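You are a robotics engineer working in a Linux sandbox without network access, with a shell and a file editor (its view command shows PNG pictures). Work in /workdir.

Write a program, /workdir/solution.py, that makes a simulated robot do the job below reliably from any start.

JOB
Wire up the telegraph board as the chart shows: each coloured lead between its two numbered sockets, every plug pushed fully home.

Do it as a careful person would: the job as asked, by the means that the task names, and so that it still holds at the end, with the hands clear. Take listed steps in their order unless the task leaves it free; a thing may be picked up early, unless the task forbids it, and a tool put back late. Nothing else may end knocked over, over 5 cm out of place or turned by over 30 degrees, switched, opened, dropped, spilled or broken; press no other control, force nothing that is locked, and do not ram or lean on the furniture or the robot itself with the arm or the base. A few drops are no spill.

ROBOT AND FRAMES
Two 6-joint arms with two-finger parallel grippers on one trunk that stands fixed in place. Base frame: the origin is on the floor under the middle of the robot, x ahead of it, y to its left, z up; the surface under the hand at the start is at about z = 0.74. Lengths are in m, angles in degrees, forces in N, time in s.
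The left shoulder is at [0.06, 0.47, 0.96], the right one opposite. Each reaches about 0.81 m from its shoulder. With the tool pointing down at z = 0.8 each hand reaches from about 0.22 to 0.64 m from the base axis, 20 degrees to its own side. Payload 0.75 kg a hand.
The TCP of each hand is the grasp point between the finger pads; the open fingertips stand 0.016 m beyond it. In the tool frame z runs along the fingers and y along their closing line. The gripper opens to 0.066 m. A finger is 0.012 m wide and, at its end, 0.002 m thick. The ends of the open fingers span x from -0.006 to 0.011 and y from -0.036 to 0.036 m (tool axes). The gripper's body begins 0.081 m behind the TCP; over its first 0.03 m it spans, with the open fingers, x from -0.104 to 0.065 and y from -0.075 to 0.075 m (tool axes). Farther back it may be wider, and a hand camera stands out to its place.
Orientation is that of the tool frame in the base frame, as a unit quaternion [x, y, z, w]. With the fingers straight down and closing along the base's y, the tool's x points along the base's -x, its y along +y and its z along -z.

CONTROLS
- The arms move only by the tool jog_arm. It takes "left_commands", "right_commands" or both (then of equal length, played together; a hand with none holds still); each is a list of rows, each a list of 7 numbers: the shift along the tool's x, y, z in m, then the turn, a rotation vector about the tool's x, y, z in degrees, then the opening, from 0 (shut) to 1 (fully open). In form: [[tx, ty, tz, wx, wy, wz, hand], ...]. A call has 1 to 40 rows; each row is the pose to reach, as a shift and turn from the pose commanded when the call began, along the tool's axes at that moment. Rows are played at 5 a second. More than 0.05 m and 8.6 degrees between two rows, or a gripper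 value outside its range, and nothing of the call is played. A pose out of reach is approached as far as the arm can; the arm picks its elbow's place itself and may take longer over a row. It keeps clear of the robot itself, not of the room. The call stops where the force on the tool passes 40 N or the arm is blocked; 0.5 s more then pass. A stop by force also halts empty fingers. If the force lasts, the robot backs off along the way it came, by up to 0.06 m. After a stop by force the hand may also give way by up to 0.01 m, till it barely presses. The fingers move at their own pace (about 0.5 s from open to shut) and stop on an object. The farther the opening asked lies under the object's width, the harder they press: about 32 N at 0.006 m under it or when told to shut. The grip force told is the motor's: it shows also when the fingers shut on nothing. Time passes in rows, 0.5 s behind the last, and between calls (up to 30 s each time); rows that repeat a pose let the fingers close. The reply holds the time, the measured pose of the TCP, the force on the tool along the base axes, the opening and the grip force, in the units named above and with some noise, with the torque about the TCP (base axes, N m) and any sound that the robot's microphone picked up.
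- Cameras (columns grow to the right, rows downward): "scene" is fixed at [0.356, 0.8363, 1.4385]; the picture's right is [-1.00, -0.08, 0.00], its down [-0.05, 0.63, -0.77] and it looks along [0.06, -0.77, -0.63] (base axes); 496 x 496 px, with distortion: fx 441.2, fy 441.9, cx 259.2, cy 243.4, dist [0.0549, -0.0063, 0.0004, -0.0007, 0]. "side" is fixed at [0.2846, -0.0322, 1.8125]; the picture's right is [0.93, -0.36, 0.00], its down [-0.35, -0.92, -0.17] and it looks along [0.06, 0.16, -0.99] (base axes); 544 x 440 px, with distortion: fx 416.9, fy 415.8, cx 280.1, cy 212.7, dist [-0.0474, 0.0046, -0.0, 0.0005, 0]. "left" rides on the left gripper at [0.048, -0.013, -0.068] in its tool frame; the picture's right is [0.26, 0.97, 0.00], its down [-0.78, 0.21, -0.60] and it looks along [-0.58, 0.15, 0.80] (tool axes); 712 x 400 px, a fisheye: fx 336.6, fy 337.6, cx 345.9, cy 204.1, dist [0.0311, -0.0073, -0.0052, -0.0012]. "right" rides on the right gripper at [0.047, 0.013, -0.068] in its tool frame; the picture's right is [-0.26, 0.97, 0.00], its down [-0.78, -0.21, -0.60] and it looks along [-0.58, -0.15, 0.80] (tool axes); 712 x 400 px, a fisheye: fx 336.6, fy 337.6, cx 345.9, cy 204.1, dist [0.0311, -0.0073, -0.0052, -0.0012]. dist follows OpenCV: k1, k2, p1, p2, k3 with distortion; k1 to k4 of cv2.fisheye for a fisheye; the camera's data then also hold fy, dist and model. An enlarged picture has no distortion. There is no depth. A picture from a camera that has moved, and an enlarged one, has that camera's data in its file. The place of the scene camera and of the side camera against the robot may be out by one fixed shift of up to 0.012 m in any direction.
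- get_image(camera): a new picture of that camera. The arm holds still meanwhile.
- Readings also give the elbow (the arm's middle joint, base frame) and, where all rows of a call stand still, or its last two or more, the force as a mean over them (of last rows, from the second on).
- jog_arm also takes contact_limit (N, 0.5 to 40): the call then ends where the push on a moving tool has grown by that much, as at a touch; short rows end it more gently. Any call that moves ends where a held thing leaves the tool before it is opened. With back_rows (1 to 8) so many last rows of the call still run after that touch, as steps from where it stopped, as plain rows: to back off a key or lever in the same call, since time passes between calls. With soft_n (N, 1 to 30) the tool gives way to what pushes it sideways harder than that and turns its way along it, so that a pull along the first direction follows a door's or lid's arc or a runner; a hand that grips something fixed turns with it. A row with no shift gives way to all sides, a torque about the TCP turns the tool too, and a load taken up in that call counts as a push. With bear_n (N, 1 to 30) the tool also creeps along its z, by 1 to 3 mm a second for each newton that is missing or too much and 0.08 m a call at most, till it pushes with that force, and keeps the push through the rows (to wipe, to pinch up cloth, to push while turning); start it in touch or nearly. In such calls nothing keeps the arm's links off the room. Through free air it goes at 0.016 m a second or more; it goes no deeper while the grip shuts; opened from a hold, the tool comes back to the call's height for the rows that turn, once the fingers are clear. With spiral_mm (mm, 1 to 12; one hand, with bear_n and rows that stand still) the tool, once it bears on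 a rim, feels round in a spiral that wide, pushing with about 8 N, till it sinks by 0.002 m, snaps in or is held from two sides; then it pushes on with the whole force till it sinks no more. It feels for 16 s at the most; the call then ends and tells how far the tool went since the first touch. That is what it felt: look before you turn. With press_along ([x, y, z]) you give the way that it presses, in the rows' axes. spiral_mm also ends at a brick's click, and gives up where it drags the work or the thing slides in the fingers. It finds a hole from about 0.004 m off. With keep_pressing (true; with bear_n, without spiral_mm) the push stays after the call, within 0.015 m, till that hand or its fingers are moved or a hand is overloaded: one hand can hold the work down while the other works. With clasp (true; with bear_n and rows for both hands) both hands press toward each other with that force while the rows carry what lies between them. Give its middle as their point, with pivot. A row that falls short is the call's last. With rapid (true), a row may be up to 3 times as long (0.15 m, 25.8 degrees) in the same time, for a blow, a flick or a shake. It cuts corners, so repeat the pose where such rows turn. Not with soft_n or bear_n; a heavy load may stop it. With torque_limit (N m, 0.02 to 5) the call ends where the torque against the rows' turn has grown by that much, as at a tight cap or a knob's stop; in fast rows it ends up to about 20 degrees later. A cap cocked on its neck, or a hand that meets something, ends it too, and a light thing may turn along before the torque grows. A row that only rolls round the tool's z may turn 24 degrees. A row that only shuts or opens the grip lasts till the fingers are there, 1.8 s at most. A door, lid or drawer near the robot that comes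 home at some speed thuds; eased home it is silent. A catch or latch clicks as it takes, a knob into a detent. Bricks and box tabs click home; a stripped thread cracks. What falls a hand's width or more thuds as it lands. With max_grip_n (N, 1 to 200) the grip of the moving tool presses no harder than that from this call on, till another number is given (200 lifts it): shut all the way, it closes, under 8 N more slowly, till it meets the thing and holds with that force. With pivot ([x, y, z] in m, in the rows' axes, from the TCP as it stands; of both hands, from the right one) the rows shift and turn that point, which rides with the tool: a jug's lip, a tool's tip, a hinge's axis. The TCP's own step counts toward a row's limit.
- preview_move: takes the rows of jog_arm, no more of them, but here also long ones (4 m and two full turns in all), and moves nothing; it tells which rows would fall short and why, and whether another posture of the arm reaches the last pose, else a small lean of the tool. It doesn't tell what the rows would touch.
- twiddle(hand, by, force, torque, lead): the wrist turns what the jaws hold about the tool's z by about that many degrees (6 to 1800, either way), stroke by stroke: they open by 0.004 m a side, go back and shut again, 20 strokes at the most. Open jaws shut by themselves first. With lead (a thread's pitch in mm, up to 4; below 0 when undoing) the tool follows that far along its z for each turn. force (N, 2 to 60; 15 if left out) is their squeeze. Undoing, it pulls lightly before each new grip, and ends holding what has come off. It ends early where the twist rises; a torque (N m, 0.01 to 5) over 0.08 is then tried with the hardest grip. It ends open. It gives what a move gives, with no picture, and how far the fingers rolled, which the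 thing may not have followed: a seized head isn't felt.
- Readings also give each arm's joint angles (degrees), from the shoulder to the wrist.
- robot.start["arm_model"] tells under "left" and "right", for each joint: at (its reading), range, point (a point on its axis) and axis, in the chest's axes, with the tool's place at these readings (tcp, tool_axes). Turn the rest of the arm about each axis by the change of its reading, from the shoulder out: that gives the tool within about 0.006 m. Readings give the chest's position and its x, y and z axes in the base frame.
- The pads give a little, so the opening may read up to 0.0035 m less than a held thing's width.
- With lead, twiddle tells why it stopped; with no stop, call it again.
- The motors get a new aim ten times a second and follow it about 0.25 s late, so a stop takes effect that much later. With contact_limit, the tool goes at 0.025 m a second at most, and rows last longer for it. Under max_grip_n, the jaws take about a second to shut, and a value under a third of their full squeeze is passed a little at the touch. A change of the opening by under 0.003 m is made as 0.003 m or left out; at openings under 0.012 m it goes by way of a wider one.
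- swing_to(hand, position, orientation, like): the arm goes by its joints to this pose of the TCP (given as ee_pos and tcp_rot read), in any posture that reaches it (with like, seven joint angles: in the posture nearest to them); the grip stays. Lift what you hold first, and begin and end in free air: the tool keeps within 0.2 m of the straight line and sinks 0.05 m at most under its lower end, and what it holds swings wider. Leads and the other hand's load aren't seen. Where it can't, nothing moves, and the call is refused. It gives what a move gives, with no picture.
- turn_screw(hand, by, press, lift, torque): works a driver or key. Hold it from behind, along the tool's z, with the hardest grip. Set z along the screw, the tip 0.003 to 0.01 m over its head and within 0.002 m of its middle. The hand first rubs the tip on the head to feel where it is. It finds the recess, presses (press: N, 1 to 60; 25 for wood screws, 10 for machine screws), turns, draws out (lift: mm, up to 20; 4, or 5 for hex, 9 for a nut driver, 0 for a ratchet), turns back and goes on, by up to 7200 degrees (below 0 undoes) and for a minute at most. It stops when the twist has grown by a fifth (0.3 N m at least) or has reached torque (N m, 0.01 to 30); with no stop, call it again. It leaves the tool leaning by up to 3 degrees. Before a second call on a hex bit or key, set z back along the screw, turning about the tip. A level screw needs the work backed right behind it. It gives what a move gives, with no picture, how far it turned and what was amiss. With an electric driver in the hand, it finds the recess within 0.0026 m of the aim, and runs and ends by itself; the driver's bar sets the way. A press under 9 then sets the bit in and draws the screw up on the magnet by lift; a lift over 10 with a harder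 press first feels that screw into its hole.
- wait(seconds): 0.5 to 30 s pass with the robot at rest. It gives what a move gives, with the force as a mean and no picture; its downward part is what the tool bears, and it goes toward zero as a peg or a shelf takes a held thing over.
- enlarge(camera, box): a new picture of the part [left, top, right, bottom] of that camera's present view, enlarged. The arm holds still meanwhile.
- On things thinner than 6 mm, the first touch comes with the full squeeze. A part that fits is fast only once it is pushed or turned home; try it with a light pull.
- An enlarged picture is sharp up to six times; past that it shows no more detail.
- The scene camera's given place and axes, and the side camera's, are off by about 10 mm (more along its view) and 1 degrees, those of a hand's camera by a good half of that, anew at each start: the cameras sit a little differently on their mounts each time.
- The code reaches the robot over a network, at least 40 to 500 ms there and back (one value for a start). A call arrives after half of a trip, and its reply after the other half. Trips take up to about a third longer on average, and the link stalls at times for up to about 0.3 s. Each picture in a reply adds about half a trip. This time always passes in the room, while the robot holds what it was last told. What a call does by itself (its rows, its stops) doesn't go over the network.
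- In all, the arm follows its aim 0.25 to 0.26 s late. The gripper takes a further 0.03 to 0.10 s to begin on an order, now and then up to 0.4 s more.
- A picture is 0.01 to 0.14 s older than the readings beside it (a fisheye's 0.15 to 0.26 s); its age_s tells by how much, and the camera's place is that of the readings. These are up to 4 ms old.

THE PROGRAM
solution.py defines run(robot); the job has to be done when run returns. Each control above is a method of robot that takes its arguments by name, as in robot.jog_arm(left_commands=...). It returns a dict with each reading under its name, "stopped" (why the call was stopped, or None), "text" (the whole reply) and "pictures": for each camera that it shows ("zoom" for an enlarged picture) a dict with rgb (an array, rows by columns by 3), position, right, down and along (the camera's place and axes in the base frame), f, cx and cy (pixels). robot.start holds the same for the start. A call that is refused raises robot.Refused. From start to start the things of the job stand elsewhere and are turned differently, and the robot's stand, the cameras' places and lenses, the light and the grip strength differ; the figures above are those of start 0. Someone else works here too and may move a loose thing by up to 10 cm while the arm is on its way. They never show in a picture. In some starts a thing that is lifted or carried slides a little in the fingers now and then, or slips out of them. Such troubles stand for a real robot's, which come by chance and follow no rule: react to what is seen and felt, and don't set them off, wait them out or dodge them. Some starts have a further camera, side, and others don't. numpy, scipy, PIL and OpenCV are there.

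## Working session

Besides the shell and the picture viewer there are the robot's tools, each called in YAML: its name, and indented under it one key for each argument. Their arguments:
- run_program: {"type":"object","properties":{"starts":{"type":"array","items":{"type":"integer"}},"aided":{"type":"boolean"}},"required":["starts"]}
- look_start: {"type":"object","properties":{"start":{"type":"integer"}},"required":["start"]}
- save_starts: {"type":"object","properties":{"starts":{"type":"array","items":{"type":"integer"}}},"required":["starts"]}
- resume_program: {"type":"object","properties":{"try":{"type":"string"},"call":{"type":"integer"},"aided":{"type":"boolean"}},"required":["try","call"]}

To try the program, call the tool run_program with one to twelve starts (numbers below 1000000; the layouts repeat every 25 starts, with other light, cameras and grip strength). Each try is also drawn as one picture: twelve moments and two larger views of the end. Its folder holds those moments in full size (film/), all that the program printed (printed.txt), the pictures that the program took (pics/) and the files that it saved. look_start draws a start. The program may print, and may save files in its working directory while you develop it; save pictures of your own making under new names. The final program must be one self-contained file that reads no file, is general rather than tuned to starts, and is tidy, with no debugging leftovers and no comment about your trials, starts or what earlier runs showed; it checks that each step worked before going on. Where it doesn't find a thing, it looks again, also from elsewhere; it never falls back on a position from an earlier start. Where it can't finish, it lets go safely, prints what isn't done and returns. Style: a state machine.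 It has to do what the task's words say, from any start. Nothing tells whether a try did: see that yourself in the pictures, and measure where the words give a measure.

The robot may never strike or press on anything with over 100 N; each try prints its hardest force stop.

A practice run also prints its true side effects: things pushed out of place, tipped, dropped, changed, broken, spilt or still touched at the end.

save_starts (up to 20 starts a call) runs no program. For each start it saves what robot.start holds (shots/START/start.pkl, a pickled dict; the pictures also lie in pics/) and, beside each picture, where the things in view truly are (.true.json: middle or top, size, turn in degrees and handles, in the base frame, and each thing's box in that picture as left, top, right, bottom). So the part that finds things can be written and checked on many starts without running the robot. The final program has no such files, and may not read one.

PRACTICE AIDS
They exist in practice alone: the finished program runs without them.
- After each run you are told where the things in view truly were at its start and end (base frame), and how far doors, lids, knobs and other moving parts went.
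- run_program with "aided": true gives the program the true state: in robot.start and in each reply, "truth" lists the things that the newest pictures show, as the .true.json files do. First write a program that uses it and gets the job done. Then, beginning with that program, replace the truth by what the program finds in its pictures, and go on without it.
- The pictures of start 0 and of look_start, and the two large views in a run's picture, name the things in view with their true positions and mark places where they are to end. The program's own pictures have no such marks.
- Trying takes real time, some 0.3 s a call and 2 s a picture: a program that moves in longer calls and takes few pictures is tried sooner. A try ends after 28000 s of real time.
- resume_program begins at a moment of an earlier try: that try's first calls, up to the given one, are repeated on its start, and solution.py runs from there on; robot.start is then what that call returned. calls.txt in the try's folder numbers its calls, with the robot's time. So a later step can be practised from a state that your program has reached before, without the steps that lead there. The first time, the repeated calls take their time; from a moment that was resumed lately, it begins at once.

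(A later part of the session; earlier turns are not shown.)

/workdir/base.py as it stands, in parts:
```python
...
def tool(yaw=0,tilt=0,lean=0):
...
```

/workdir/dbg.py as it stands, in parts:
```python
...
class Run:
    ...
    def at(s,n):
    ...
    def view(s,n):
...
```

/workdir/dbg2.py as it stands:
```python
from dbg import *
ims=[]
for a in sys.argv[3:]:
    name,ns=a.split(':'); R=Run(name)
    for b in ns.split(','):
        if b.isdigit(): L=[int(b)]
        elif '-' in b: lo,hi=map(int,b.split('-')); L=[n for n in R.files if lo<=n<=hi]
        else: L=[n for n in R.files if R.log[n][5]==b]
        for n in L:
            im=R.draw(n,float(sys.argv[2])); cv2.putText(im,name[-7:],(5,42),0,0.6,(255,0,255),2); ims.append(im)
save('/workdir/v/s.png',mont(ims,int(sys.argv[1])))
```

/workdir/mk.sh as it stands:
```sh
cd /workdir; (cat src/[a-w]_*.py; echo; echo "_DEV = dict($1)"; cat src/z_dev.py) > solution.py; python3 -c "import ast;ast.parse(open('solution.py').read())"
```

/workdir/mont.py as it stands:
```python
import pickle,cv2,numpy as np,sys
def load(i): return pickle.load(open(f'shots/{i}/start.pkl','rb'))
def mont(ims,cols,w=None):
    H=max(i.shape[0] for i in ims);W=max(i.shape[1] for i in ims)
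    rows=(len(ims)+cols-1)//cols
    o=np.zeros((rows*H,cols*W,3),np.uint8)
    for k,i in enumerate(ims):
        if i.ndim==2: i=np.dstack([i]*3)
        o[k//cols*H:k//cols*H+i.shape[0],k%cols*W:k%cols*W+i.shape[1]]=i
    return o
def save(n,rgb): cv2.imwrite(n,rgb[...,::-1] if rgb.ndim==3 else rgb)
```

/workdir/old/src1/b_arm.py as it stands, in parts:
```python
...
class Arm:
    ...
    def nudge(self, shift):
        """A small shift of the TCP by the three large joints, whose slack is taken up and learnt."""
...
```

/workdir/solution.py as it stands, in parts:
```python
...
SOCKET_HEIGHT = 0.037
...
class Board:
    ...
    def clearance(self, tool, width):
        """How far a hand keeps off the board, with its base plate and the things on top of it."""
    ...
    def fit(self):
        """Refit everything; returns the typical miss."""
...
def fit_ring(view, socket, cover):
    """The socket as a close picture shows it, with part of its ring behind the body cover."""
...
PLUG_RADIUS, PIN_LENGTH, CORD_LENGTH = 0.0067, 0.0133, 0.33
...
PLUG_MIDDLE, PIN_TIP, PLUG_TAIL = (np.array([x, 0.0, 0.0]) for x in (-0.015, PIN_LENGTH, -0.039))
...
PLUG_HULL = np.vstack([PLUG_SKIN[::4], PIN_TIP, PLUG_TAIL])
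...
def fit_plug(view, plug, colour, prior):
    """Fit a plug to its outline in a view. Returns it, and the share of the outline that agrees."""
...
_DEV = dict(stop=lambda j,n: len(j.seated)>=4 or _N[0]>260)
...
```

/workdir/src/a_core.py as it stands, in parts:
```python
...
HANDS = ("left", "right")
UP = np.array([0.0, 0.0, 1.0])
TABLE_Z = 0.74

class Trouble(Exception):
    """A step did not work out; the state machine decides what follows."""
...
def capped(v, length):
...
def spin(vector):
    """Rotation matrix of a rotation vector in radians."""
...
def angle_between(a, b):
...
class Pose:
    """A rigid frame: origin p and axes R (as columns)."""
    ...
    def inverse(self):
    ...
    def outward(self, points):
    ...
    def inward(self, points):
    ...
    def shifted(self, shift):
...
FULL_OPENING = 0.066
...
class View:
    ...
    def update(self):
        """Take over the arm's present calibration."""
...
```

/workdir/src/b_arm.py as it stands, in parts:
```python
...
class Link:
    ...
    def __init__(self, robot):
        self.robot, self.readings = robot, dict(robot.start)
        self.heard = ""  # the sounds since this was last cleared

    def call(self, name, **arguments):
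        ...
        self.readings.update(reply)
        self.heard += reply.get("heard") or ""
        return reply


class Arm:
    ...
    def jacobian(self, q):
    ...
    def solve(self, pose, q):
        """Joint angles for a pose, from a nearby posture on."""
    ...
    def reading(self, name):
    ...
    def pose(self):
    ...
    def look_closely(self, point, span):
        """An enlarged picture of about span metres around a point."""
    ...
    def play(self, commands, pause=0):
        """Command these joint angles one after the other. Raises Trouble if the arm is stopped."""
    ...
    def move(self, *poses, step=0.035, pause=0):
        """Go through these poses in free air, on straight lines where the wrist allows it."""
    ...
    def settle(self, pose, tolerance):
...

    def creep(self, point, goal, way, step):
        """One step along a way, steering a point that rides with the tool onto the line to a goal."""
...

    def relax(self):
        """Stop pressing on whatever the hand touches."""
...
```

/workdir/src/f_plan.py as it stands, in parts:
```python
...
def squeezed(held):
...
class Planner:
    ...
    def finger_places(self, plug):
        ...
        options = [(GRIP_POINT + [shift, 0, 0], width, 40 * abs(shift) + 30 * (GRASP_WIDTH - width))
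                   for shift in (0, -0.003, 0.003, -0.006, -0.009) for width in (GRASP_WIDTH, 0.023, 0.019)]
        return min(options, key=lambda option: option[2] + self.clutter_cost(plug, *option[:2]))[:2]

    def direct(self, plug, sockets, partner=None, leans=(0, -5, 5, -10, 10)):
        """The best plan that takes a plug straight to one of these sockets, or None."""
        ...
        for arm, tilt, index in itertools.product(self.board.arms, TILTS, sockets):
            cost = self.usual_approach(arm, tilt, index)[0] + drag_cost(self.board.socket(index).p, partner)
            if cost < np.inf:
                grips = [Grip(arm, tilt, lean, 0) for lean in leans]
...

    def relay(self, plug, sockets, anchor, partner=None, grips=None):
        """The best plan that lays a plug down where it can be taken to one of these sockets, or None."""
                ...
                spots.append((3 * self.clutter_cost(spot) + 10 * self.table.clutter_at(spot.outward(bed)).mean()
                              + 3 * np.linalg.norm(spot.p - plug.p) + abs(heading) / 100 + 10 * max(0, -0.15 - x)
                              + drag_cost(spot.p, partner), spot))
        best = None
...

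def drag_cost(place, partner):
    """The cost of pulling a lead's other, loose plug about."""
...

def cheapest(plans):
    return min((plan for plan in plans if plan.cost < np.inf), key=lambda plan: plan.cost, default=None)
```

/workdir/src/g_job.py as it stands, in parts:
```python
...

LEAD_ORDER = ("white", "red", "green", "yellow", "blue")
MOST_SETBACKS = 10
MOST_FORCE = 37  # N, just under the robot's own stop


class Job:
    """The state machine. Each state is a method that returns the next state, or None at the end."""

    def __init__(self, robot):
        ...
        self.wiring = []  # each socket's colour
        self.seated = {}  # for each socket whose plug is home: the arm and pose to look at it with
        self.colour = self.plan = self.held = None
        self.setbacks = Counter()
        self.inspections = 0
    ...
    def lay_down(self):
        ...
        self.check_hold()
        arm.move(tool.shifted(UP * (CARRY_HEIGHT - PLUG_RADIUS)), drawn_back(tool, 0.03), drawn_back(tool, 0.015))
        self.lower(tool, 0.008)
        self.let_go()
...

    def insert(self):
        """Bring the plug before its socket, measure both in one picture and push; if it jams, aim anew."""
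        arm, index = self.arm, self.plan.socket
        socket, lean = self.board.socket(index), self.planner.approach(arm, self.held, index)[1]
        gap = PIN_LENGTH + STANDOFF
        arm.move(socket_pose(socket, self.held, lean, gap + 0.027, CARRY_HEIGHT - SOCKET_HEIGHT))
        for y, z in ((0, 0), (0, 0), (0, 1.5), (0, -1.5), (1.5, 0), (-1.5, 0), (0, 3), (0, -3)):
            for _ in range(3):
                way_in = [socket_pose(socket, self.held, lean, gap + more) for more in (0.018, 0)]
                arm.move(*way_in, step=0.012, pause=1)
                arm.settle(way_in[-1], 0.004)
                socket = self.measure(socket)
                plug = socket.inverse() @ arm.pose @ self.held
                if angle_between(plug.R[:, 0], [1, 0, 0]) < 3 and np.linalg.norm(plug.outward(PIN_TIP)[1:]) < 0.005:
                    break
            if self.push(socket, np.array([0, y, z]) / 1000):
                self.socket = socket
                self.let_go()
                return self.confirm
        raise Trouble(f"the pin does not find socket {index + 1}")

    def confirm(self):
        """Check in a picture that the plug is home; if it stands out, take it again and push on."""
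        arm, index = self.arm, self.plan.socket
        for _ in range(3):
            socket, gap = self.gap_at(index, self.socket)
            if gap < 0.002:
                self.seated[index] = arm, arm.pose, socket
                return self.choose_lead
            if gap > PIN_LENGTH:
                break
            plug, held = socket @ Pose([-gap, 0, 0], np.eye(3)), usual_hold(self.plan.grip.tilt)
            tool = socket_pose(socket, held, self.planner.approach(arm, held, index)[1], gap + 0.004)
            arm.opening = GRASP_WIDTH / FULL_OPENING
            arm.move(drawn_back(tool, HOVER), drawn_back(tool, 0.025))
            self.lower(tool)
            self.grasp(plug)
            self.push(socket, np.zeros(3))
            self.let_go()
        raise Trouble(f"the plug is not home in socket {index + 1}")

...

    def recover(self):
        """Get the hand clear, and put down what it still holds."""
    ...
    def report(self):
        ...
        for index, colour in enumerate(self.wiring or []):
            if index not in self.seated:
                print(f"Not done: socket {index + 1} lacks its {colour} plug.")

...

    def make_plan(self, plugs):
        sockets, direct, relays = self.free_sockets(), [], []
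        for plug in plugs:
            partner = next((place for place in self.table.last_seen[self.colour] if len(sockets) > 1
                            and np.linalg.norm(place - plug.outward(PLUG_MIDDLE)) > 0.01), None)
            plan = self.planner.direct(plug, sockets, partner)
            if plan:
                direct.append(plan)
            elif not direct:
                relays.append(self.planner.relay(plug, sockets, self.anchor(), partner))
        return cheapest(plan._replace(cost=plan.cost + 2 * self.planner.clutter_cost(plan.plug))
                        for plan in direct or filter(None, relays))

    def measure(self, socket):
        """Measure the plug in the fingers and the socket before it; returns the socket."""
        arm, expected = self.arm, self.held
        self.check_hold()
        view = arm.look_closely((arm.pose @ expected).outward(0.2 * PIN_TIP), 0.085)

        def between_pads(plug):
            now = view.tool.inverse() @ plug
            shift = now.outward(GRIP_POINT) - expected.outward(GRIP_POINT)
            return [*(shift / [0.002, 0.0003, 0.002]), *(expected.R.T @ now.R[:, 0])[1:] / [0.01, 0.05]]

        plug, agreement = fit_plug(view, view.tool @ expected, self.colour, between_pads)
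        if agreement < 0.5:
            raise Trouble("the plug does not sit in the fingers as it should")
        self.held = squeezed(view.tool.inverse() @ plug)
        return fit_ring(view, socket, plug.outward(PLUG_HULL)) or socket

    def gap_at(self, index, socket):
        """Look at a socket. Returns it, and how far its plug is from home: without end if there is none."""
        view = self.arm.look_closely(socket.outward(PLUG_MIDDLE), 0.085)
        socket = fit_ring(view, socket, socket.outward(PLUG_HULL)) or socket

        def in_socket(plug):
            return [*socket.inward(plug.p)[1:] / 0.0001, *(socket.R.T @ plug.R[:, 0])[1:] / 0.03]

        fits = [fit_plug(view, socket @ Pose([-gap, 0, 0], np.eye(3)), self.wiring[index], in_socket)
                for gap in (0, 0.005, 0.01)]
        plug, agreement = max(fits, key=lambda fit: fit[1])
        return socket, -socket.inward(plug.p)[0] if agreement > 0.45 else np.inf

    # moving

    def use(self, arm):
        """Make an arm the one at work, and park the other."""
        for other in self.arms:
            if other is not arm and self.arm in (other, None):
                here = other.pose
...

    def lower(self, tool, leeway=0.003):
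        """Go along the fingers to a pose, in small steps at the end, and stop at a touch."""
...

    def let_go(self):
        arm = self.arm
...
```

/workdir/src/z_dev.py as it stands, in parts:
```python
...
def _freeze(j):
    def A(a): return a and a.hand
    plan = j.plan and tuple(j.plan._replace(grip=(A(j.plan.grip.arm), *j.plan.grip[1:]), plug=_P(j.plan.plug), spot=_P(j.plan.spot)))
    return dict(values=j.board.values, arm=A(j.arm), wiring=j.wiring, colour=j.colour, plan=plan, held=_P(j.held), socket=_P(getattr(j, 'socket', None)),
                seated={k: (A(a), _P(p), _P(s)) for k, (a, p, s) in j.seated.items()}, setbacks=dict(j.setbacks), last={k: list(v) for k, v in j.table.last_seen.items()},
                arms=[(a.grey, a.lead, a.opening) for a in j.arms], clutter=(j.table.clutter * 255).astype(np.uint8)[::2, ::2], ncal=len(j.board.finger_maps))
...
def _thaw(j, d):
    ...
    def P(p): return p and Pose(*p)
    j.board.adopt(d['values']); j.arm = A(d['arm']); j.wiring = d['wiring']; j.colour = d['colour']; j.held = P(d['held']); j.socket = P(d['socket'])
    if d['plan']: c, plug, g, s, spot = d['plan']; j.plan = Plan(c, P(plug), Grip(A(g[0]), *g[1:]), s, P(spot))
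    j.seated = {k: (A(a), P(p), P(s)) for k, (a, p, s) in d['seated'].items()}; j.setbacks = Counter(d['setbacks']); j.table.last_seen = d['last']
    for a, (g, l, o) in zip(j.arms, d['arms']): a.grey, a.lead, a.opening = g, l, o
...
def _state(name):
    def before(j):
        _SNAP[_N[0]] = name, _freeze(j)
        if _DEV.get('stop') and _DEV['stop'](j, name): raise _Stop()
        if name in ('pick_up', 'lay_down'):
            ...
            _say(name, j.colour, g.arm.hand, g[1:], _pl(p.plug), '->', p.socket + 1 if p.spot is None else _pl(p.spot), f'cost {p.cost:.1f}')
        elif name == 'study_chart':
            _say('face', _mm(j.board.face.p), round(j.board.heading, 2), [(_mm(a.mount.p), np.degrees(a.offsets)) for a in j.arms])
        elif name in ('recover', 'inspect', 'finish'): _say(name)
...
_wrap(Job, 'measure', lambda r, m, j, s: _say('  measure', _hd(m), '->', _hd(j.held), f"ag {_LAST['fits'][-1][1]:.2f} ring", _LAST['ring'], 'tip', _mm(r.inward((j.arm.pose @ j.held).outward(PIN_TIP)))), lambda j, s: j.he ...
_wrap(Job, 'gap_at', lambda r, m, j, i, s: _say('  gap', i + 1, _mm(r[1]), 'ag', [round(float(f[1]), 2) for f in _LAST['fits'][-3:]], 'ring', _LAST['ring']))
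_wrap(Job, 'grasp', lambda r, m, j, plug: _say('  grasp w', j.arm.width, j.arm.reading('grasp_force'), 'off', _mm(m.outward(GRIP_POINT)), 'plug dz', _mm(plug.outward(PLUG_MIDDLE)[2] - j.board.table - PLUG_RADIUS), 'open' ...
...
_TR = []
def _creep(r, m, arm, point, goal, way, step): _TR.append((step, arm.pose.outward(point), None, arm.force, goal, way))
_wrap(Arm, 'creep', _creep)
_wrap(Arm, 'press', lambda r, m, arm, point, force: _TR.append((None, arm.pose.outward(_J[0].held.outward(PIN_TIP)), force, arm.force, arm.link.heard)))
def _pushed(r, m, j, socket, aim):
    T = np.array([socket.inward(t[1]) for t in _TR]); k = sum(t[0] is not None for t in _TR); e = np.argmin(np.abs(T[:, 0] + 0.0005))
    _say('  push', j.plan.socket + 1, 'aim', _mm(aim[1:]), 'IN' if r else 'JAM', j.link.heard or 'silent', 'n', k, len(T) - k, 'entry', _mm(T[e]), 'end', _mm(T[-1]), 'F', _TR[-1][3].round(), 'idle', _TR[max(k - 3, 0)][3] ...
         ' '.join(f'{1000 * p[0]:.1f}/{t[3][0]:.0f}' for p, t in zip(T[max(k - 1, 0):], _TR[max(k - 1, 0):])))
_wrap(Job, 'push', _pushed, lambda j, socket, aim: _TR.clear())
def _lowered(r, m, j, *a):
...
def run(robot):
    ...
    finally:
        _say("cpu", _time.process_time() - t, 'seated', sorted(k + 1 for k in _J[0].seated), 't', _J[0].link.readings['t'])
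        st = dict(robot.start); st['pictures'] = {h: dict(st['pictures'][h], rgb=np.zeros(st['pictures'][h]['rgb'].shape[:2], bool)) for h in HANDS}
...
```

View /workdir/v/s.png

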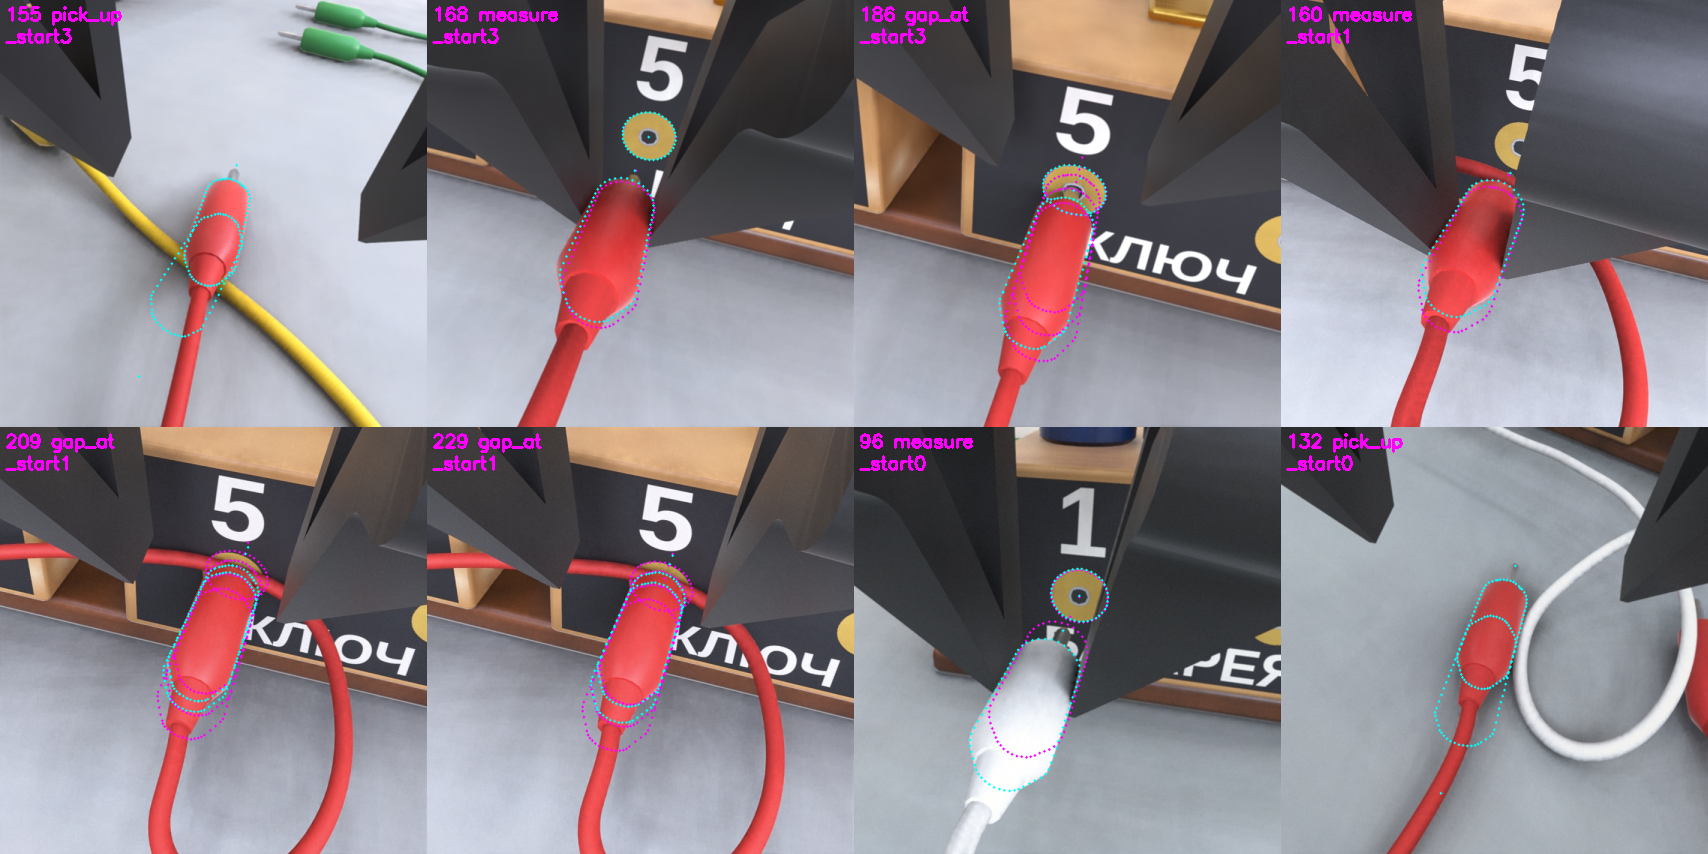

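```bash
cd /workdir; cat > t25.py <<'E'
from dbg import *
np.set_printoptions(precision=1,suppress=True,linewidth=190,floatmode='fixed',sign=' ')
for d in sorted(glob.glob('runs/'+sys.argv[1]+'*')):
    R=Run(os.path.basename(d)); ns=sorted(R.log)
    for m in ns:
        if R.log[m][5]!='measure' or m+1 not in R.log or R.log[m+1][5]!='creep': continue
        v=R.view(m); arm=v.arm; held=squeezed(v.tool.inverse()@Pose(*R.notes[m][0][3])); prior=v.tool.inverse()@Pose(*R.notes[m][0][2]); ring=R.notes[m][-1]; sock=Pose(*(ring[3] or ring[2]))
        rows=[]; n=m+1
        while n in R.log and R.log[n][5] in('creep','press'):
            R.at(n); P=sock.inverse()@arm.pose@held; P0=sock.inverse()@arm.pose@prior
            rows.append((R.log[n][5],1000*P.outward(PIN_TIP)[0],np.degrees(P.R[1:,0]),np.degrees(P0.R[2,0]),sock.R.T@arm.force,np.array(arm.reading('ft_torque')),R.log[n][4])); n+=1
        k=sum(r[0]=='creep' for r in rows); idle=rows[max(k-3,0)]
        pr=[r for r in rows if r[0]=='press']
        if len(pr)<2: continue
        pre=[r for r in pr if not r[6]]; last=pre[-1]
        print(d[-7:],m,R.notes[m][0][1][:3],arm.hand[0],'q',np.degrees(arm.q[3:5]).round(),'ax0',idle[2],'ax',last[2],'priorpitch %.1f'%last[3],'fmax %.0f'%(max(r[4][0] for r in pre)-idle[4][0]),'dT',(last[5]-idle[5])*10,'depth %.1f'%pr[-1][1],pr[-1][6])
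E
python3 t25.py 019
```

```text
_start0 62 whi l q [-65.0  24.0] ax0 [-0.5  0.5] ax [-1.2  0.6] priorpitch 0.5 fmax 13 dT [-0.6  3.6  0.2] depth 13.2 snap
_start0 96 whi l q [-25.0  23.0] ax0 [-0.1  0.3] ax [-0.1  0.7] priorpitch 0.7 fmax 31 dT [ 1.3  0.0  0.6] depth 11.5 None
_start0 155 red l q [-18.0  21.0] ax0 [-0.6  0.4] ax [-0.8  0.8] priorpitch 0.7 fmax 15 dT [ 1.8  6.6  0.2] depth 14.2 snap
_start0 187 red l q [-24.0  43.0] ax0 [ 0.1  1.0] ax [-0.3  1.8] priorpitch 0.7 fmax 21 dT [ 2.6  6.7  2.2] depth 13.8 snap
_start1 60 whi l q [-64.0  25.0] ax0 [-0.2 -0.1] ax [-0.8  0.3] priorpitch 0.6 fmax 16 dT [-0.7  4.3  1.1] depth 11.7 snap
_start1 90 whi l q [-52.0  21.0] ax0 [ 0.2 -0.9] ax [-0.3 -0.3] priorpitch 0.5 fmax 16 dT [ 2.4  5.9  3.5] depth 12.3 snap
_start1 126 red l q [-18.0  23.0] ax0 [-0.5 -0.8] ax [-0.8 -0.4] priorpitch 0.6 fmax 8 dT [ 0.9  5.5  1.1] depth 12.1 snap
_start1 189 red l q [-23.0  45.0] ax0 [-0.1  0.1] ax [-0.7  1.0] priorpitch 1.0 fmax 26 dT [ 1.7  7.8  2.9] depth 13.4 snap
_start2 83 whi l q [-25.0  28.0] ax0 [-0.0 -0.2] ax [-0.8  0.4] priorpitch 1.0 fmax 14 dT [ 2.4  5.9  1.4] depth 13.4 snap
_start2 141 whi l q [-9.0 23.0] ax0 [ 0.0 -0.5] ax [-0.2  0.7] priorpitch 1.4 fmax 9 dT [ 0.3  6.3  0.9] depth 13.2 snap
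_start2 175 red l q [-32.0  39.0] ax0 [-0.0 -1.0] ax [-0.2 -0.6] priorpitch 0.2 fmax 5 dT [ 2.5  4.6  2.0] depth 14.1 snap
_start2 206 red l q [-80.0  22.0] ax0 [ 0.1 -2.5] ax [ 0.0 -2.0] priorpitch 0.5 fmax 30 dT [-1.3  4.0  2.8] depth 11.8 None
_start3 61 whi l q [-60.0  20.0] ax0 [-0.4 -1.0] ax [-1.0 -0.4] priorpitch 0.3 fmax 10 dT [ 1.8  3.2  2.4] depth 13.6 snap
_start3 99 whi l q [-8.0 21.0] ax0 [-0.2 -1.5] ax [-0.5 -0.5] priorpitch 0.9 fmax 24 dT [ 0.8  4.0  0.9] depth 16.3 snap
_start3 134 red l q [-14.0  24.0] ax0 [-0.2 -0.4] ax [-0.8  0.6] priorpitch 0.7 fmax 14 dT [ 0.1  3.1  0.2] depth 14.6 snap
_start3 168 red l q [-21.0  45.0] ax0 [ 0.1 -2.9] ax [-1.1 -1.6] priorpitch 1.1 fmax 22 dT [ 0.6 -0.5  0.5] depth 11.7 None
```

```bash
cd /workdir; python3 dbg2.py 3 0.75 019_start1:141-159,164-189
```

```text
(no output)
```

View /workdir/v/s.png

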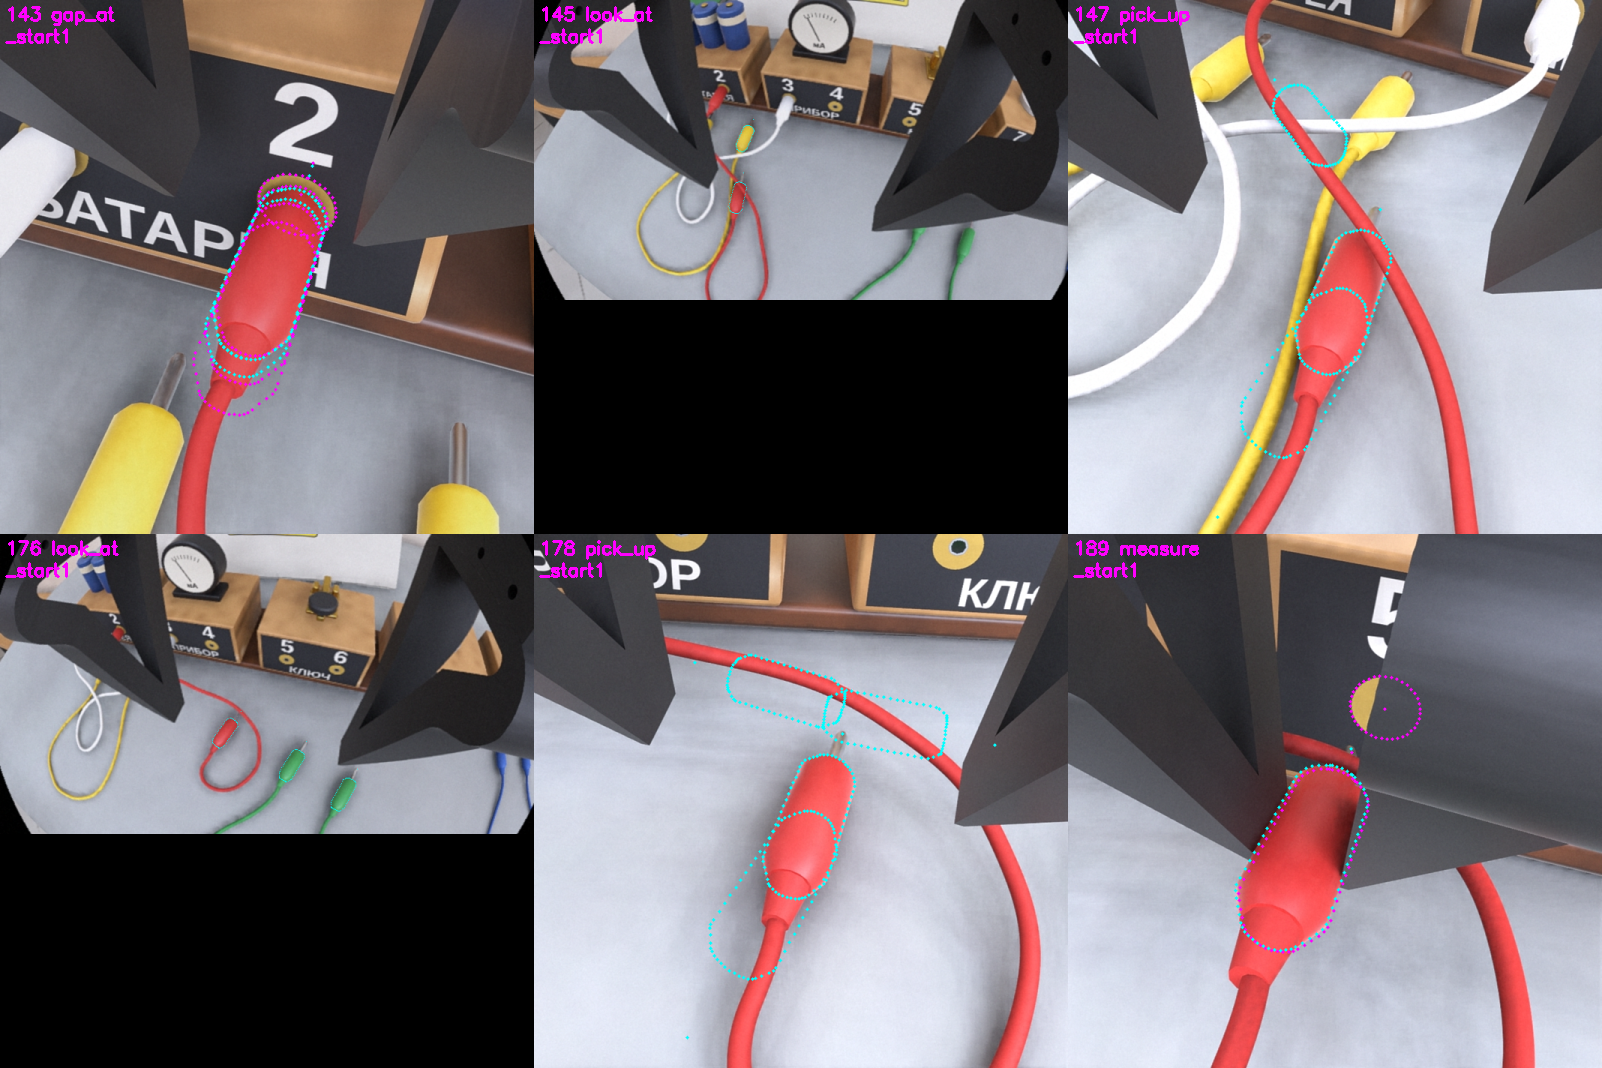

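```bash
cd /workdir; python3 - <<'E'
p='src/b_arm.py'; s=open(p).read()
a=s.index('    def creep(self'); b=s.index('    def relax(self')
s=s[:a]+'''    def nudge(self, point, shift=ZERO, turn=ZERO, load=ZERO):
        """Shift a point that rides with the tool, turn the tool about it, and add to the force at it."""
        q = self.q + self.offsets
        tool, J = self.jacobian(q)
        R = spin(turn) @ tool.R
        motion = self.solve(Pose(tool.outward(point) + shift - R @ point, R), q) - q
        strain = J.T @ np.r_[load, np.cross(tool.R @ point, load)] / self.STIFFNESS
        self.play([self.q + self.lead + motion + strain])

    def creep(self, point, goal, way, step, turn=ZERO):
        """One step along a way, steering a point that rides with the tool onto the line to a goal."""
        miss = goal - self.pose.outward(point)
        self.nudge(point, step * way + 0.65 * capped(miss - way * (way @ miss), 0.005), turn)

    def press(self, point, force, turn):
        """Bring the force at a point that rides with the tool nearer to this one."""
        self.nudge(point, turn=turn, load=0.85 * capped(force - self.force, 9))

'''+s[b:]
s=s.replace('''        self.heard = ""  # the sounds since this was last cleared
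''','''        self.sounds = Counter()
''')
s=s.replace('''        self.heard += reply.get("heard") or ""
''','''        self.sounds.update(sound for sound in ("snap", "pop") if sound in (reply.get("heard") or ""))
''')
open(p,'w').write(s)

p='src/a_core.py'; s=open(p).read()
s=s.replace('''UP = np.array([0.0, 0.0, 1.0])
''','''ZERO, UP = np.zeros(3), np.array([0.0, 0.0, 1.0])
''')
open(p,'w').write(s)

p='src/f_plan.py'; s=open(p).read()
s=s.replace('for shift in (0, -0.003, 0.003, -0.006, -0.009)','for shift in (0, -0.003, -0.006, -0.009)')
s=s.replace('''            cost = self.usual_approach(arm, tilt, index)[0] + drag_cost(self.board.socket(index).p, partner)
''','''            cost = self.usual_approach(arm, tilt, index)[0]
''')
s=s.replace('def direct(self, plug, sockets, partner=None, leans','def direct(self, plug, sockets, leans')
s=s.replace('def relay(self, plug, sockets, anchor, partner=None, grips=None)','def relay(self, plug, sockets, anchor, grips=None)')
s=s.replace('''abs(heading) / 100 + 10 * max(0, -0.15 - x)
                              + drag_cost(spot.p, partner), spot))''','''abs(heading) / 100 + 10 * max(0, -0.15 - x), spot))''')
a=s.index('def drag_cost'); b=s.index('def cheapest')
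s=s[:a]+s[b:]
open(p,'w').write(s)

p='src/g_job.py'; s=open(p).read()
s=s.replace('LEAD_ORDER = ("white", "red", "green", "yellow", "blue")','LEAD_ORDER = ("white", "green", "blue", "yellow", "red")')
s=s.replace('''MOST_FORCE = 37  # N, just under the robot's own stop
''','''MOST_FORCE = 36  # N, just under the robot's own stop
# What is tried, one after the other, whenever a pin stops in its socket: the force in N, and how far
# the plug is rocked to the side and up.
EFFORTS = ((9, 0, 0), (14, 0, 0), (18, 0, 0), (20, 0, 1.5), (20, 0, -1.5), (20, 1.5, 0), (20, -1.5, 0),
           (25, 0, 0), (30, 0, 1), (30, 0, -1), (30, 0, 0))
''')
s=s.replace('''        self.colour = self.plan = self.held = None
''','''        self.colour = self.plan = self.held = self.socket = None
        self.snapped = False
''')
# make_plan
a=s.index('    def make_plan(self'); b=s.index('    def measure(self')
s=s[:a]+'''    def make_plan(self, plugs):
        """Choose a plug and its way. The left plug goes to the left socket, so that the cord makes no loop."""
        plans = []
        for plug in plugs:
            sockets, middle, crossing = self.free_sockets(), plug.outward(PLUG_MIDDLE), 0.0
            partners = [place for place in self.table.last_seen[self.colour] if np.linalg.norm(place - middle) > 0.01]
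            if partners and len(sockets) > 1:
                side = np.sign(middle[1] - partners[0][1])
                sockets = sockets[:1] if side > 0 else sockets[1:]
                crossing = 40 * max(0.0, side * (partners[0] - self.board.socket(sockets[0]).p)[1] + 0.03)
            plan = self.planner.direct(plug, sockets)
            plans.append((crossing + 2 * self.planner.clutter_cost(plug) + (plan.cost if plan else 5), plug, sockets, plan))
        for _, plug, sockets, plan in sorted(plans, key=lambda entry: entry[0]):
            plan = plan or self.planner.relay(plug, sockets, self.anchor())
            if plan:
                return plan
        return None

'''+s[b:]
# measure .. gap_at
a=s.index('    def measure(self'); b=s.index('    # moving')
s=s[:a]+'''    def measure(self, socket):
        """Measure the plug in the fingers, where it may have slid, and the socket before it; returns the socket."""
        arm, fits = self.arm, []
        self.check_hold()
        view = arm.look_closely((arm.pose @ self.held).outward(0.2 * PIN_TIP), 0.085)

        def between_pads(plug):
            now = view.tool.inverse() @ plug
            shift = now.outward(GRIP_POINT) - expected.outward(GRIP_POINT)
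            return [*(shift / [0.002, 0.0003, 0.002]), *(expected.R.T @ now.R[:, 0])[1:] / [0.01, 0.05]]

        for slide in (0, 0.005, -0.005, 0.01, -0.01, 0.015):
            expected = self.held @ Pose([slide, 0, 0], np.eye(3))
            fits.append(fit_plug(view, view.tool @ expected, self.colour, between_pads))
            if fits[-1][1] > 0.75:
                break
        plug, agreement = max(fits, key=lambda fit: fit[1])
        if agreement < 0.5:
            raise Trouble("the plug does not sit in the fingers as it should")
        self.held = squeezed(view.tool.inverse() @ plug)
        return fit_ring(view, socket, plug.outward(PLUG_HULL)) or socket

    def plug_in(self, index):
        """Look at a socket; returns its plug in the socket's frame, or None if the picture shows none."""
        view = self.arm.look_closely(self.socket.outward(PLUG_MIDDLE), 0.085)
        socket = self.socket = fit_ring(view, self.socket, self.socket.outward(PLUG_HULL)) or self.socket

        def in_socket(plug):
            return [*socket.inward(plug.p)[1:] / 0.0001, *(socket.R.T @ plug.R[:, 0])[1:] / 0.03]

        fits = [fit_plug(view, socket @ Pose([-gap, 0, 0], np.eye(3)), self.wiring[index], in_socket)
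                for gap in (0, 0.005, 0.01)]
        plug, agreement = max(fits, key=lambda fit: fit[1])
        return socket.inverse() @ plug if agreement > 0.55 else None

'''+s[b:]
# insert / confirm / inspect
a=s.index('    def insert(self'); b=s.index('    def recover(self')
s=s[:a]+'''    def insert(self):
        """Bring the plug before its socket, measure both in one picture and push; if it jams, aim anew."""
        arm, index = self.arm, self.plan.socket
        self.socket, lean = self.board.socket(index), self.planner.approach(arm, self.held, index)[1]
        gap = PIN_LENGTH + STANDOFF
        arm.move(socket_pose(self.socket, self.held, lean, gap + 0.027, CARRY_HEIGHT - SOCKET_HEIGHT))
        for y, z in ((0, 0), (0, 0), (0, 1.5), (0, -1.5), (1.5, 0), (-1.5, 0), (0, 3), (0, -3)):
            for _ in range(3):
                way_in = [socket_pose(self.socket, self.held, lean, gap + more) for more in (0.018, 0)]
                arm.move(*way_in, step=0.012, pause=1)
                arm.settle(way_in[-1], 0.004)
                self.socket = self.measure(self.socket)
                plug = self.socket.inverse() @ arm.pose @ self.held
                if angle_between(plug.R[:, 0], [1, 0, 0]) < 4 and np.linalg.norm(plug.outward(PIN_TIP)[1:]) < 0.006:
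                    break
            if self.board.clearance(socket_pose(self.socket, self.held, lean, 0.006), arm.width) < 0.001:
                raise Trouble("the plug is held too near its pin")
            if self.push(np.array([0, y, z]) / 1000):
                self.let_go()
                return self.confirm
        raise Trouble(f"the pin does not find socket {index + 1}")

    def confirm(self):
        """Check that the plug is home, by its snap and in a picture; if it is not, take it again and push on."""
        arm, index = self.arm, self.plan.socket
        for attempt in range(6):
            plug = self.plug_in(index)
            gap = -plug.p[0] if plug else 0.004 if not self.snapped else 0.0
            if gap < (0.003 if self.snapped else 0.001 if attempt > 1 else 0.0):
                self.seated[index] = arm, arm.pose, self.socket
                return self.choose_lead
            held = usual_hold(TILTS[1] if attempt % 2 else TILTS[0])
            tool = socket_pose(self.socket, held, self.planner.approach(arm, held, index)[1], gap + 0.003)
            arm.opening = GRASP_WIDTH / FULL_OPENING
            arm.move(drawn_back(tool, HOVER))
            self.lower(tool)
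            self.grasp(self.socket @ (plug or Pose([-gap, 0, 0], np.eye(3))))
            self.push(ZERO)
            self.let_go()
        raise Trouble(f"the plug does not go home in socket {index + 1}")

    def inspect(self):
        """Look at every plug once more, as the later leads may have pulled at it."""
        self.inspections += 1
        for index in sorted(self.seated, key=lambda index: (self.seated[index][0] is not self.arm, index)):
            arm, pose, self.socket = self.seated[index]
            self.use(arm).opening = VIEW_WIDTH / FULL_OPENING
            arm.move(pose.shifted(0.02 * UP), pose, pause=1)
            plug = self.plug_in(index)
            if self.inspections <= 5 and (plug.p[0] < -0.0025 if plug else self.link.sounds["pop"]):
                del self.seated[index]
                self.colour, self.snapped = self.wiring[index], False
                self.plan = Plan(0, None, Grip(arm, TILTS[0], 0, 0), index, None)
                return self.confirm
        return self.finish

'''+s[b:]
# lower .. push
a=s.index('    def lower(self'); b=s.index('    def let_go(self')
s=s[:a]+'''    def lower(self, tool, leeway=0.0045):
        """Go along the fingers to a pose, in small steps at the end, and stop at a touch."""
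        arm, way, goal = self.arm, tool.R[:, 2], tool.outward(PAD_END)
        arm.move(drawn_back(tool, 0.028), drawn_back(tool, 0.018), step=0.015)
        miss, lag, waits = goal - arm.pose.outward(PAD_END), 0.0, 0
        for _ in range(12):
            left = way @ miss
            if left < 0.0007 or lag > 0.004:
                break
            step = min(left, 0.006)
            if 0.012 < left < 0.02 and np.linalg.norm(miss - left * way) > 0.0017 and waits < 3:
                step, waits = 0.0007, waits + 1
            arm.creep(PAD_END, goal, way, step)
            miss = goal - arm.pose.outward(PAD_END)
            gained = left - way @ miss
            lag = lag + step - gained if gained < 0.5 * step else 0.0
        if lag > 0.001:
            arm.relax()
        if way @ miss > leeway:
            raise Trouble("something is in the fingers' way")

    def grasp(self, plug):
        """Shut the fingers on a plug. If they catch a cord beside it too, shut them again higher up."""
        arm = self.arm
        arm.set_fingers(0)
        if arm.width > 0.0126:
            arm.set_fingers(0.021)
            arm.settle(arm.pose.shifted(0.0035 * UP), 0.001)
            arm.set_fingers(0)
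        if not 0.0095 < arm.width < 0.013:
            raise Trouble(f"the fingers shut to {1000 * arm.width:.1f} mm, which is not a plug")
        self.held = squeezed(arm.pose.inverse() @ plug)

    def check_hold(self):
        if self.arm.width < 0.008:
            raise Trouble("the plug has left the fingers")

    def lift(self):
        """Draw the held plug's pin out from under any cord, then raise it, without stretching its own cord."""
        arm, anchor, plug = self.arm, self.anchor(), self.arm.pose @ self.held
        tail = plug.outward(PLUG_TAIL)
        goal = self.board.face.inward(tail - 0.02 * plug.R[:, 0])
        goal = self.board.face.outward([min(goal[0], -0.09), goal[1], CARRY_HEIGHT - SOCKET_HEIGHT])
        if anchor is not None:
            goal = anchor + capped(goal - anchor, CORD_LENGTH - 0.04)
        path = [arm.pose.shifted(shift) for shift in (0.004 * UP, 0.008 * UP - 0.018 * plug.R[:, 0], goal - tail)]
        if min(map(arm.ease, path)) < 0 or self.board.clearance(path[1], arm.width) < 0.004:
            path = [arm.pose.shifted(UP * (goal - tail)[2])]
        arm.move(*path, step=0.02)
        self.check_hold()

    def push(self, aim):
        """Steer the pin into the socket and press it home; False if it jams outside."""
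        arm, socket, way, tip = self.arm, self.socket, self.socket.R[:, 0], self.held.outward(PIN_TIP)

        def place():
            return socket.inward(arm.pose.outward(tip)) - aim

        def turn(side=0.0, up=0.0):
            miss = np.cross(arm.pose.R @ self.held.R[:, 0], socket.R @ [1, np.radians(side), np.radians(up)])
            return 0.8 * capped(miss, 0.05) * (np.linalg.norm(miss) > np.radians(0.4))

        idle, waits, snaps = arm.force, 0, self.link.sounds["snap"]
        for _ in range(20):
            depth, *aside = place()
            if depth < -0.003:
                idle = arm.force
            if depth > 0.004 or way @ (arm.force - idle) > 3.5:
                break
            step = np.clip(-0.4 * depth, 0.003, 0.006)
            if -0.006 < depth < -0.0015 and np.linalg.norm(aside) > 0.0008 and waits < 4:
                step, waits = 0.0007, waits + 1
            arm.creep(tip, socket.outward(aim), way, step, turn() * (depth < -0.007))
        effort = 0
        try:
            for _ in range(20):
                force, *rock = EFFORTS[effort]
                before = place()[0]
                arm.press(self.held.p, idle + min(force, MOST_FORCE - way @ idle) * way, turn(*rock))
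                depth, *aside = place()
                effort += depth - before < 0.0015
                if (self.link.sounds["snap"] > snaps or effort == (len(EFFORTS) if depth > 0.0045 else 3)
                        or depth > PIN_LENGTH + 0.004 or np.linalg.norm(aside) > 0.005
                        or self.board.clearance(arm.pose, arm.width) < 0.0005):
                    break
            arm.relax()
        except Trouble:
            self.check_hold()
        self.snapped = self.link.sounds["snap"] > snaps
        return self.snapped or place()[0] > 0.0045

'''+s[b:]
s=s.replace('''        arm.move(tool.shifted(UP * (CARRY_HEIGHT - PLUG_RADIUS)), drawn_back(tool, 0.03), drawn_back(tool, 0.015))
''','''        arm.move(tool.shifted(UP * (CARRY_HEIGHT - PLUG_RADIUS)))
''')
s=s.replace('''effort == (len(EFFORTS) if''','''effort >= (len(EFFORTS) if''')
open(p,'w').write(s)

p='src/z_dev.py'; s=open(p).read()
s=s.replace('''_wrap(Job, 'gap_at', lambda r, m, j, i, s: _say('  gap', i + 1, _mm(r[1]),''','''_wrap(Job, 'plug_in', lambda r, m, j, i: _say('  gap', i + 1, r and _mm(-r.p[0]), r and np.degrees(r.R[1:, 0]),''')
s=s.replace('def _creep(r, m, arm, point, goal, way, step):','def _creep(r, m, arm, point, goal, way, step, turn=None):')
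s=s.replace('lambda r, m, arm, point, force: _TR.append((None, arm.pose.outward(_J[0].held.outward(PIN_TIP)), force, arm.force, arm.link.heard))','lambda r, m, arm, point, force, turn: _TR.append((None, arm.pose.outward(_J[0].held.outward(PIN_TIP)), force, arm.force))')
s=s.replace('''def _pushed(r, m, j, socket, aim):
''','''def _pushed(r, m, j, aim):
    socket = j.socket
''').replace("j.link.heard or 'silent'","'snap' if j.snapped else 'SILENT'").replace('lambda j, socket, aim: _TR.clear()','lambda j, aim: _TR.clear()')
s=s.replace(""" 'end', _mm(T[-1]), 'F', _TR[-1][3].round(), 'idle', _TR[max(k - 3, 0)][3].round(),""",""" 'idle', _TR[max(k - 3, 0)][3][0].round(),""")
s=s.replace("""f"ag {_LAST['fits'][-1][1]:.2f} ring\"""","""f"ag {max(n[4] for n in _NOTES[_N[0]]):.2f}/{len(_NOTES[_N[0]]) - 1} ring\"""")
s=s.replace("socket=_P(getattr(j, 'socket', None)),","socket=_P(j.socket), snapped=j.snapped,").replace("j.socket = P(d['socket'])","j.socket = P(d['socket']); j.snapped = d['snapped']")
s=s.replace("""    elif name == 'study_chart':
            _say('face', _mm(j.board.face.p), round(j.board.heading, 2), [(_mm(a.mount.p), np.degrees(a.offsets)) for a in j.arms])""","""    elif name == 'study_chart':
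            _say('face', _mm(j.board.face.p), round(j.board.heading, 2))""")
s=s.replace("if _DEV.get('stop') and _DEV['stop'](j, name): raise _Stop()","if _DEV.get('stop') and _DEV['stop'](j, name) or _N[0] > _DEV.get('most', 800): raise _Stop()")
open(p,'w').write(s)
E
sh mk.sh ""; python3 -m pyflakes solution.py 2>/dev/null | head; grep -n "gap_at\|drag_cost\|\.heard" solution.py
```

```text
(no output)
```

```bash
cd /workdir; python3 - <<'E'
p='src/g_job.py'; s=open(p).read()
s=s.replace('''

class Job:''','''
Seat = namedtuple("Seat", "plan socket outlook")  # outlook: a pose of the hand that shows the plug


class Job:''')
s=s.replace('''        self.seated = {}  # for each socket whose plug is home: the arm and pose to look at it with
''','''        self.seated = {}  # a Seat for each socket that has a plug in it
        self.home = set()  # those of them whose plug is pushed fully home
''')
s=s.replace('''        self.snapped = False
        self.setbacks''','''        self.setbacks''')
s=s.replace('''                self.let_go()
                return self.confirm
''','''                self.seated[index] = Seat(self.plan, self.socket, drawn_back(arm.pose, HOVER))
                self.let_go()
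                return self.confirm
''')
a=s.index('    def confirm(self'); b=s.index('    def recover(self')
s=s[:a]+'''    def confirm(self):
        """Check that the plug is home, by its snap and in a picture; if it is not, take it again and push on."""
        arm, index = self.arm, self.plan.socket
        held = usual_hold(self.plan.grip.tilt)
        for attempt in range(5):
            plug = self.plug_in(index)
            gap = -plug.p[0] if plug else 0.0 if index in self.home else 0.004
            if gap < (0.003 if index in self.home else 0.001 if attempt > 1 else -np.inf):
                self.home.add(index)
                return self.choose_lead
            self.home.discard(index)
            tool = socket_pose(self.socket, held, self.planner.approach(arm, held, index)[1], gap + 0.003)
            arm.opening = GRASP_WIDTH / FULL_OPENING
            arm.move(drawn_back(tool, HOVER))
            self.lower(tool)
            arm.set_fingers(0)
            if arm.width < 0.008:
                del self.seated[index]
                raise Trouble(f"the plug has left socket {index + 1}")
            self.held = squeezed(arm.pose.inverse() @ self.socket @ (plug or Pose([-gap, 0, 0], np.eye(3))))
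            self.push(ZERO)
            self.let_go()
        raise Trouble(f"the plug does not go home in socket {index + 1}")

    def inspect(self):
        """Look at every plug once more, as the later leads may have pulled at it."""
        self.inspections += 1
        for index in sorted(self.seated, key=lambda index: (self.seated[index].plan.grip.arm is not self.arm, index)):
            self.plan, self.socket, outlook = self.seated[index]
            self.use(self.plan.grip.arm).opening = VIEW_WIDTH / FULL_OPENING
            self.arm.move(self.arm.pose.shifted(0.02 * UP), outlook.shifted(0.02 * UP), outlook, pause=1)
            plug = self.plug_in(index)
            if plug.p[0] < -0.003 if plug else self.link.sounds["pop"]:
                self.home.discard(index)
            if index not in self.home and self.inspections <= 6:
                self.colour = self.wiring[index]
                return self.confirm
        return self.finish

'''+s[b:]
s=s.replace('''        self.snapped = self.link.sounds["snap"] > snaps
        return self.snapped or place()[0] > 0.0045
''','''        if self.link.sounds["snap"] > snaps:
            self.home.add(self.plan.socket)
        return self.plan.socket in self.home or place()[0] > 0.0045
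''')
s=s.replace('''            if index not in self.seated:
                print(f"Not done: socket {index + 1} lacks its {colour} plug.")''','''            if index not in self.home:
                print(f"Not done: the {colour} plug is not home in socket {index + 1}.")''')
open(p,'w').write(s)
p='src/z_dev.py'; s=open(p).read()
s=s.replace("'snap' if j.snapped else 'SILENT'","'snap' if j.plan.socket in j.home else 'SILENT'")
s=s.replace("snapped=j.snapped,","home=set(j.home),").replace("j.snapped = d['snapped']","j.home = set(d['home'])")
s=s.replace('''    plan = j.plan and tuple(j.plan._replace(grip=(A(j.plan.grip.arm), *j.plan.grip[1:]), plug=_P(j.plan.plug), spot=_P(j.plan.spot)))
''','''    def PL(p): return p and tuple(p._replace(grip=(A(p.grip.arm), *p.grip[1:]), plug=_P(p.plug), spot=_P(p.spot)))
    plan = PL(j.plan)
''').replace("seated={k: (A(a), _P(p), _P(s))","seated={k: (PL(a), _P(p), _P(s))")
s=s.replace('''    if d['plan']: c, plug, g, s, spot = d['plan']; j.plan = Plan(c, P(plug), Grip(A(g[0]), *g[1:]), s, P(spot))
    j.seated = {k: (A(a), P(p), P(s))''','''    def PL(t): c, plug, g, s, spot = t; return Plan(c, P(plug), Grip(A(g[0]), *g[1:]), s, P(spot))
    j.plan = d['plan'] and PL(d['plan'])
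    j.seated = {k: Seat(PL(a), P(p), P(s))''')
s=s.replace("'seated', sorted(k + 1 for k in _J[0].seated)","'home', sorted(k + 1 for k in _J[0].home)")
open(p,'w').write(s)
E
sh mk.sh ""; python3 - <<'E'
import ast,builtins,symtable
src=open('/workdir/solution.py').read()
g={}; exec(compile(src.split('# ================= development')[0],'s','exec'),g)
def walk(t):
    for s in t.get_symbols():
        if s.is_global() and s.is_referenced() and s.get_name() not in g and not hasattr(builtins,s.get_name()): print('undefined',s.get_name(),t.get_name())
    for c in t.get_children(): walk(c)
walk(symtable.symtable(src.split('# ================= development')[0],'s','exec'))
E
```

```text
undefined x top
undefined y top
undefined a top
undefined b top
undefined count top
undefined k top
undefined s top
undefined r top
```

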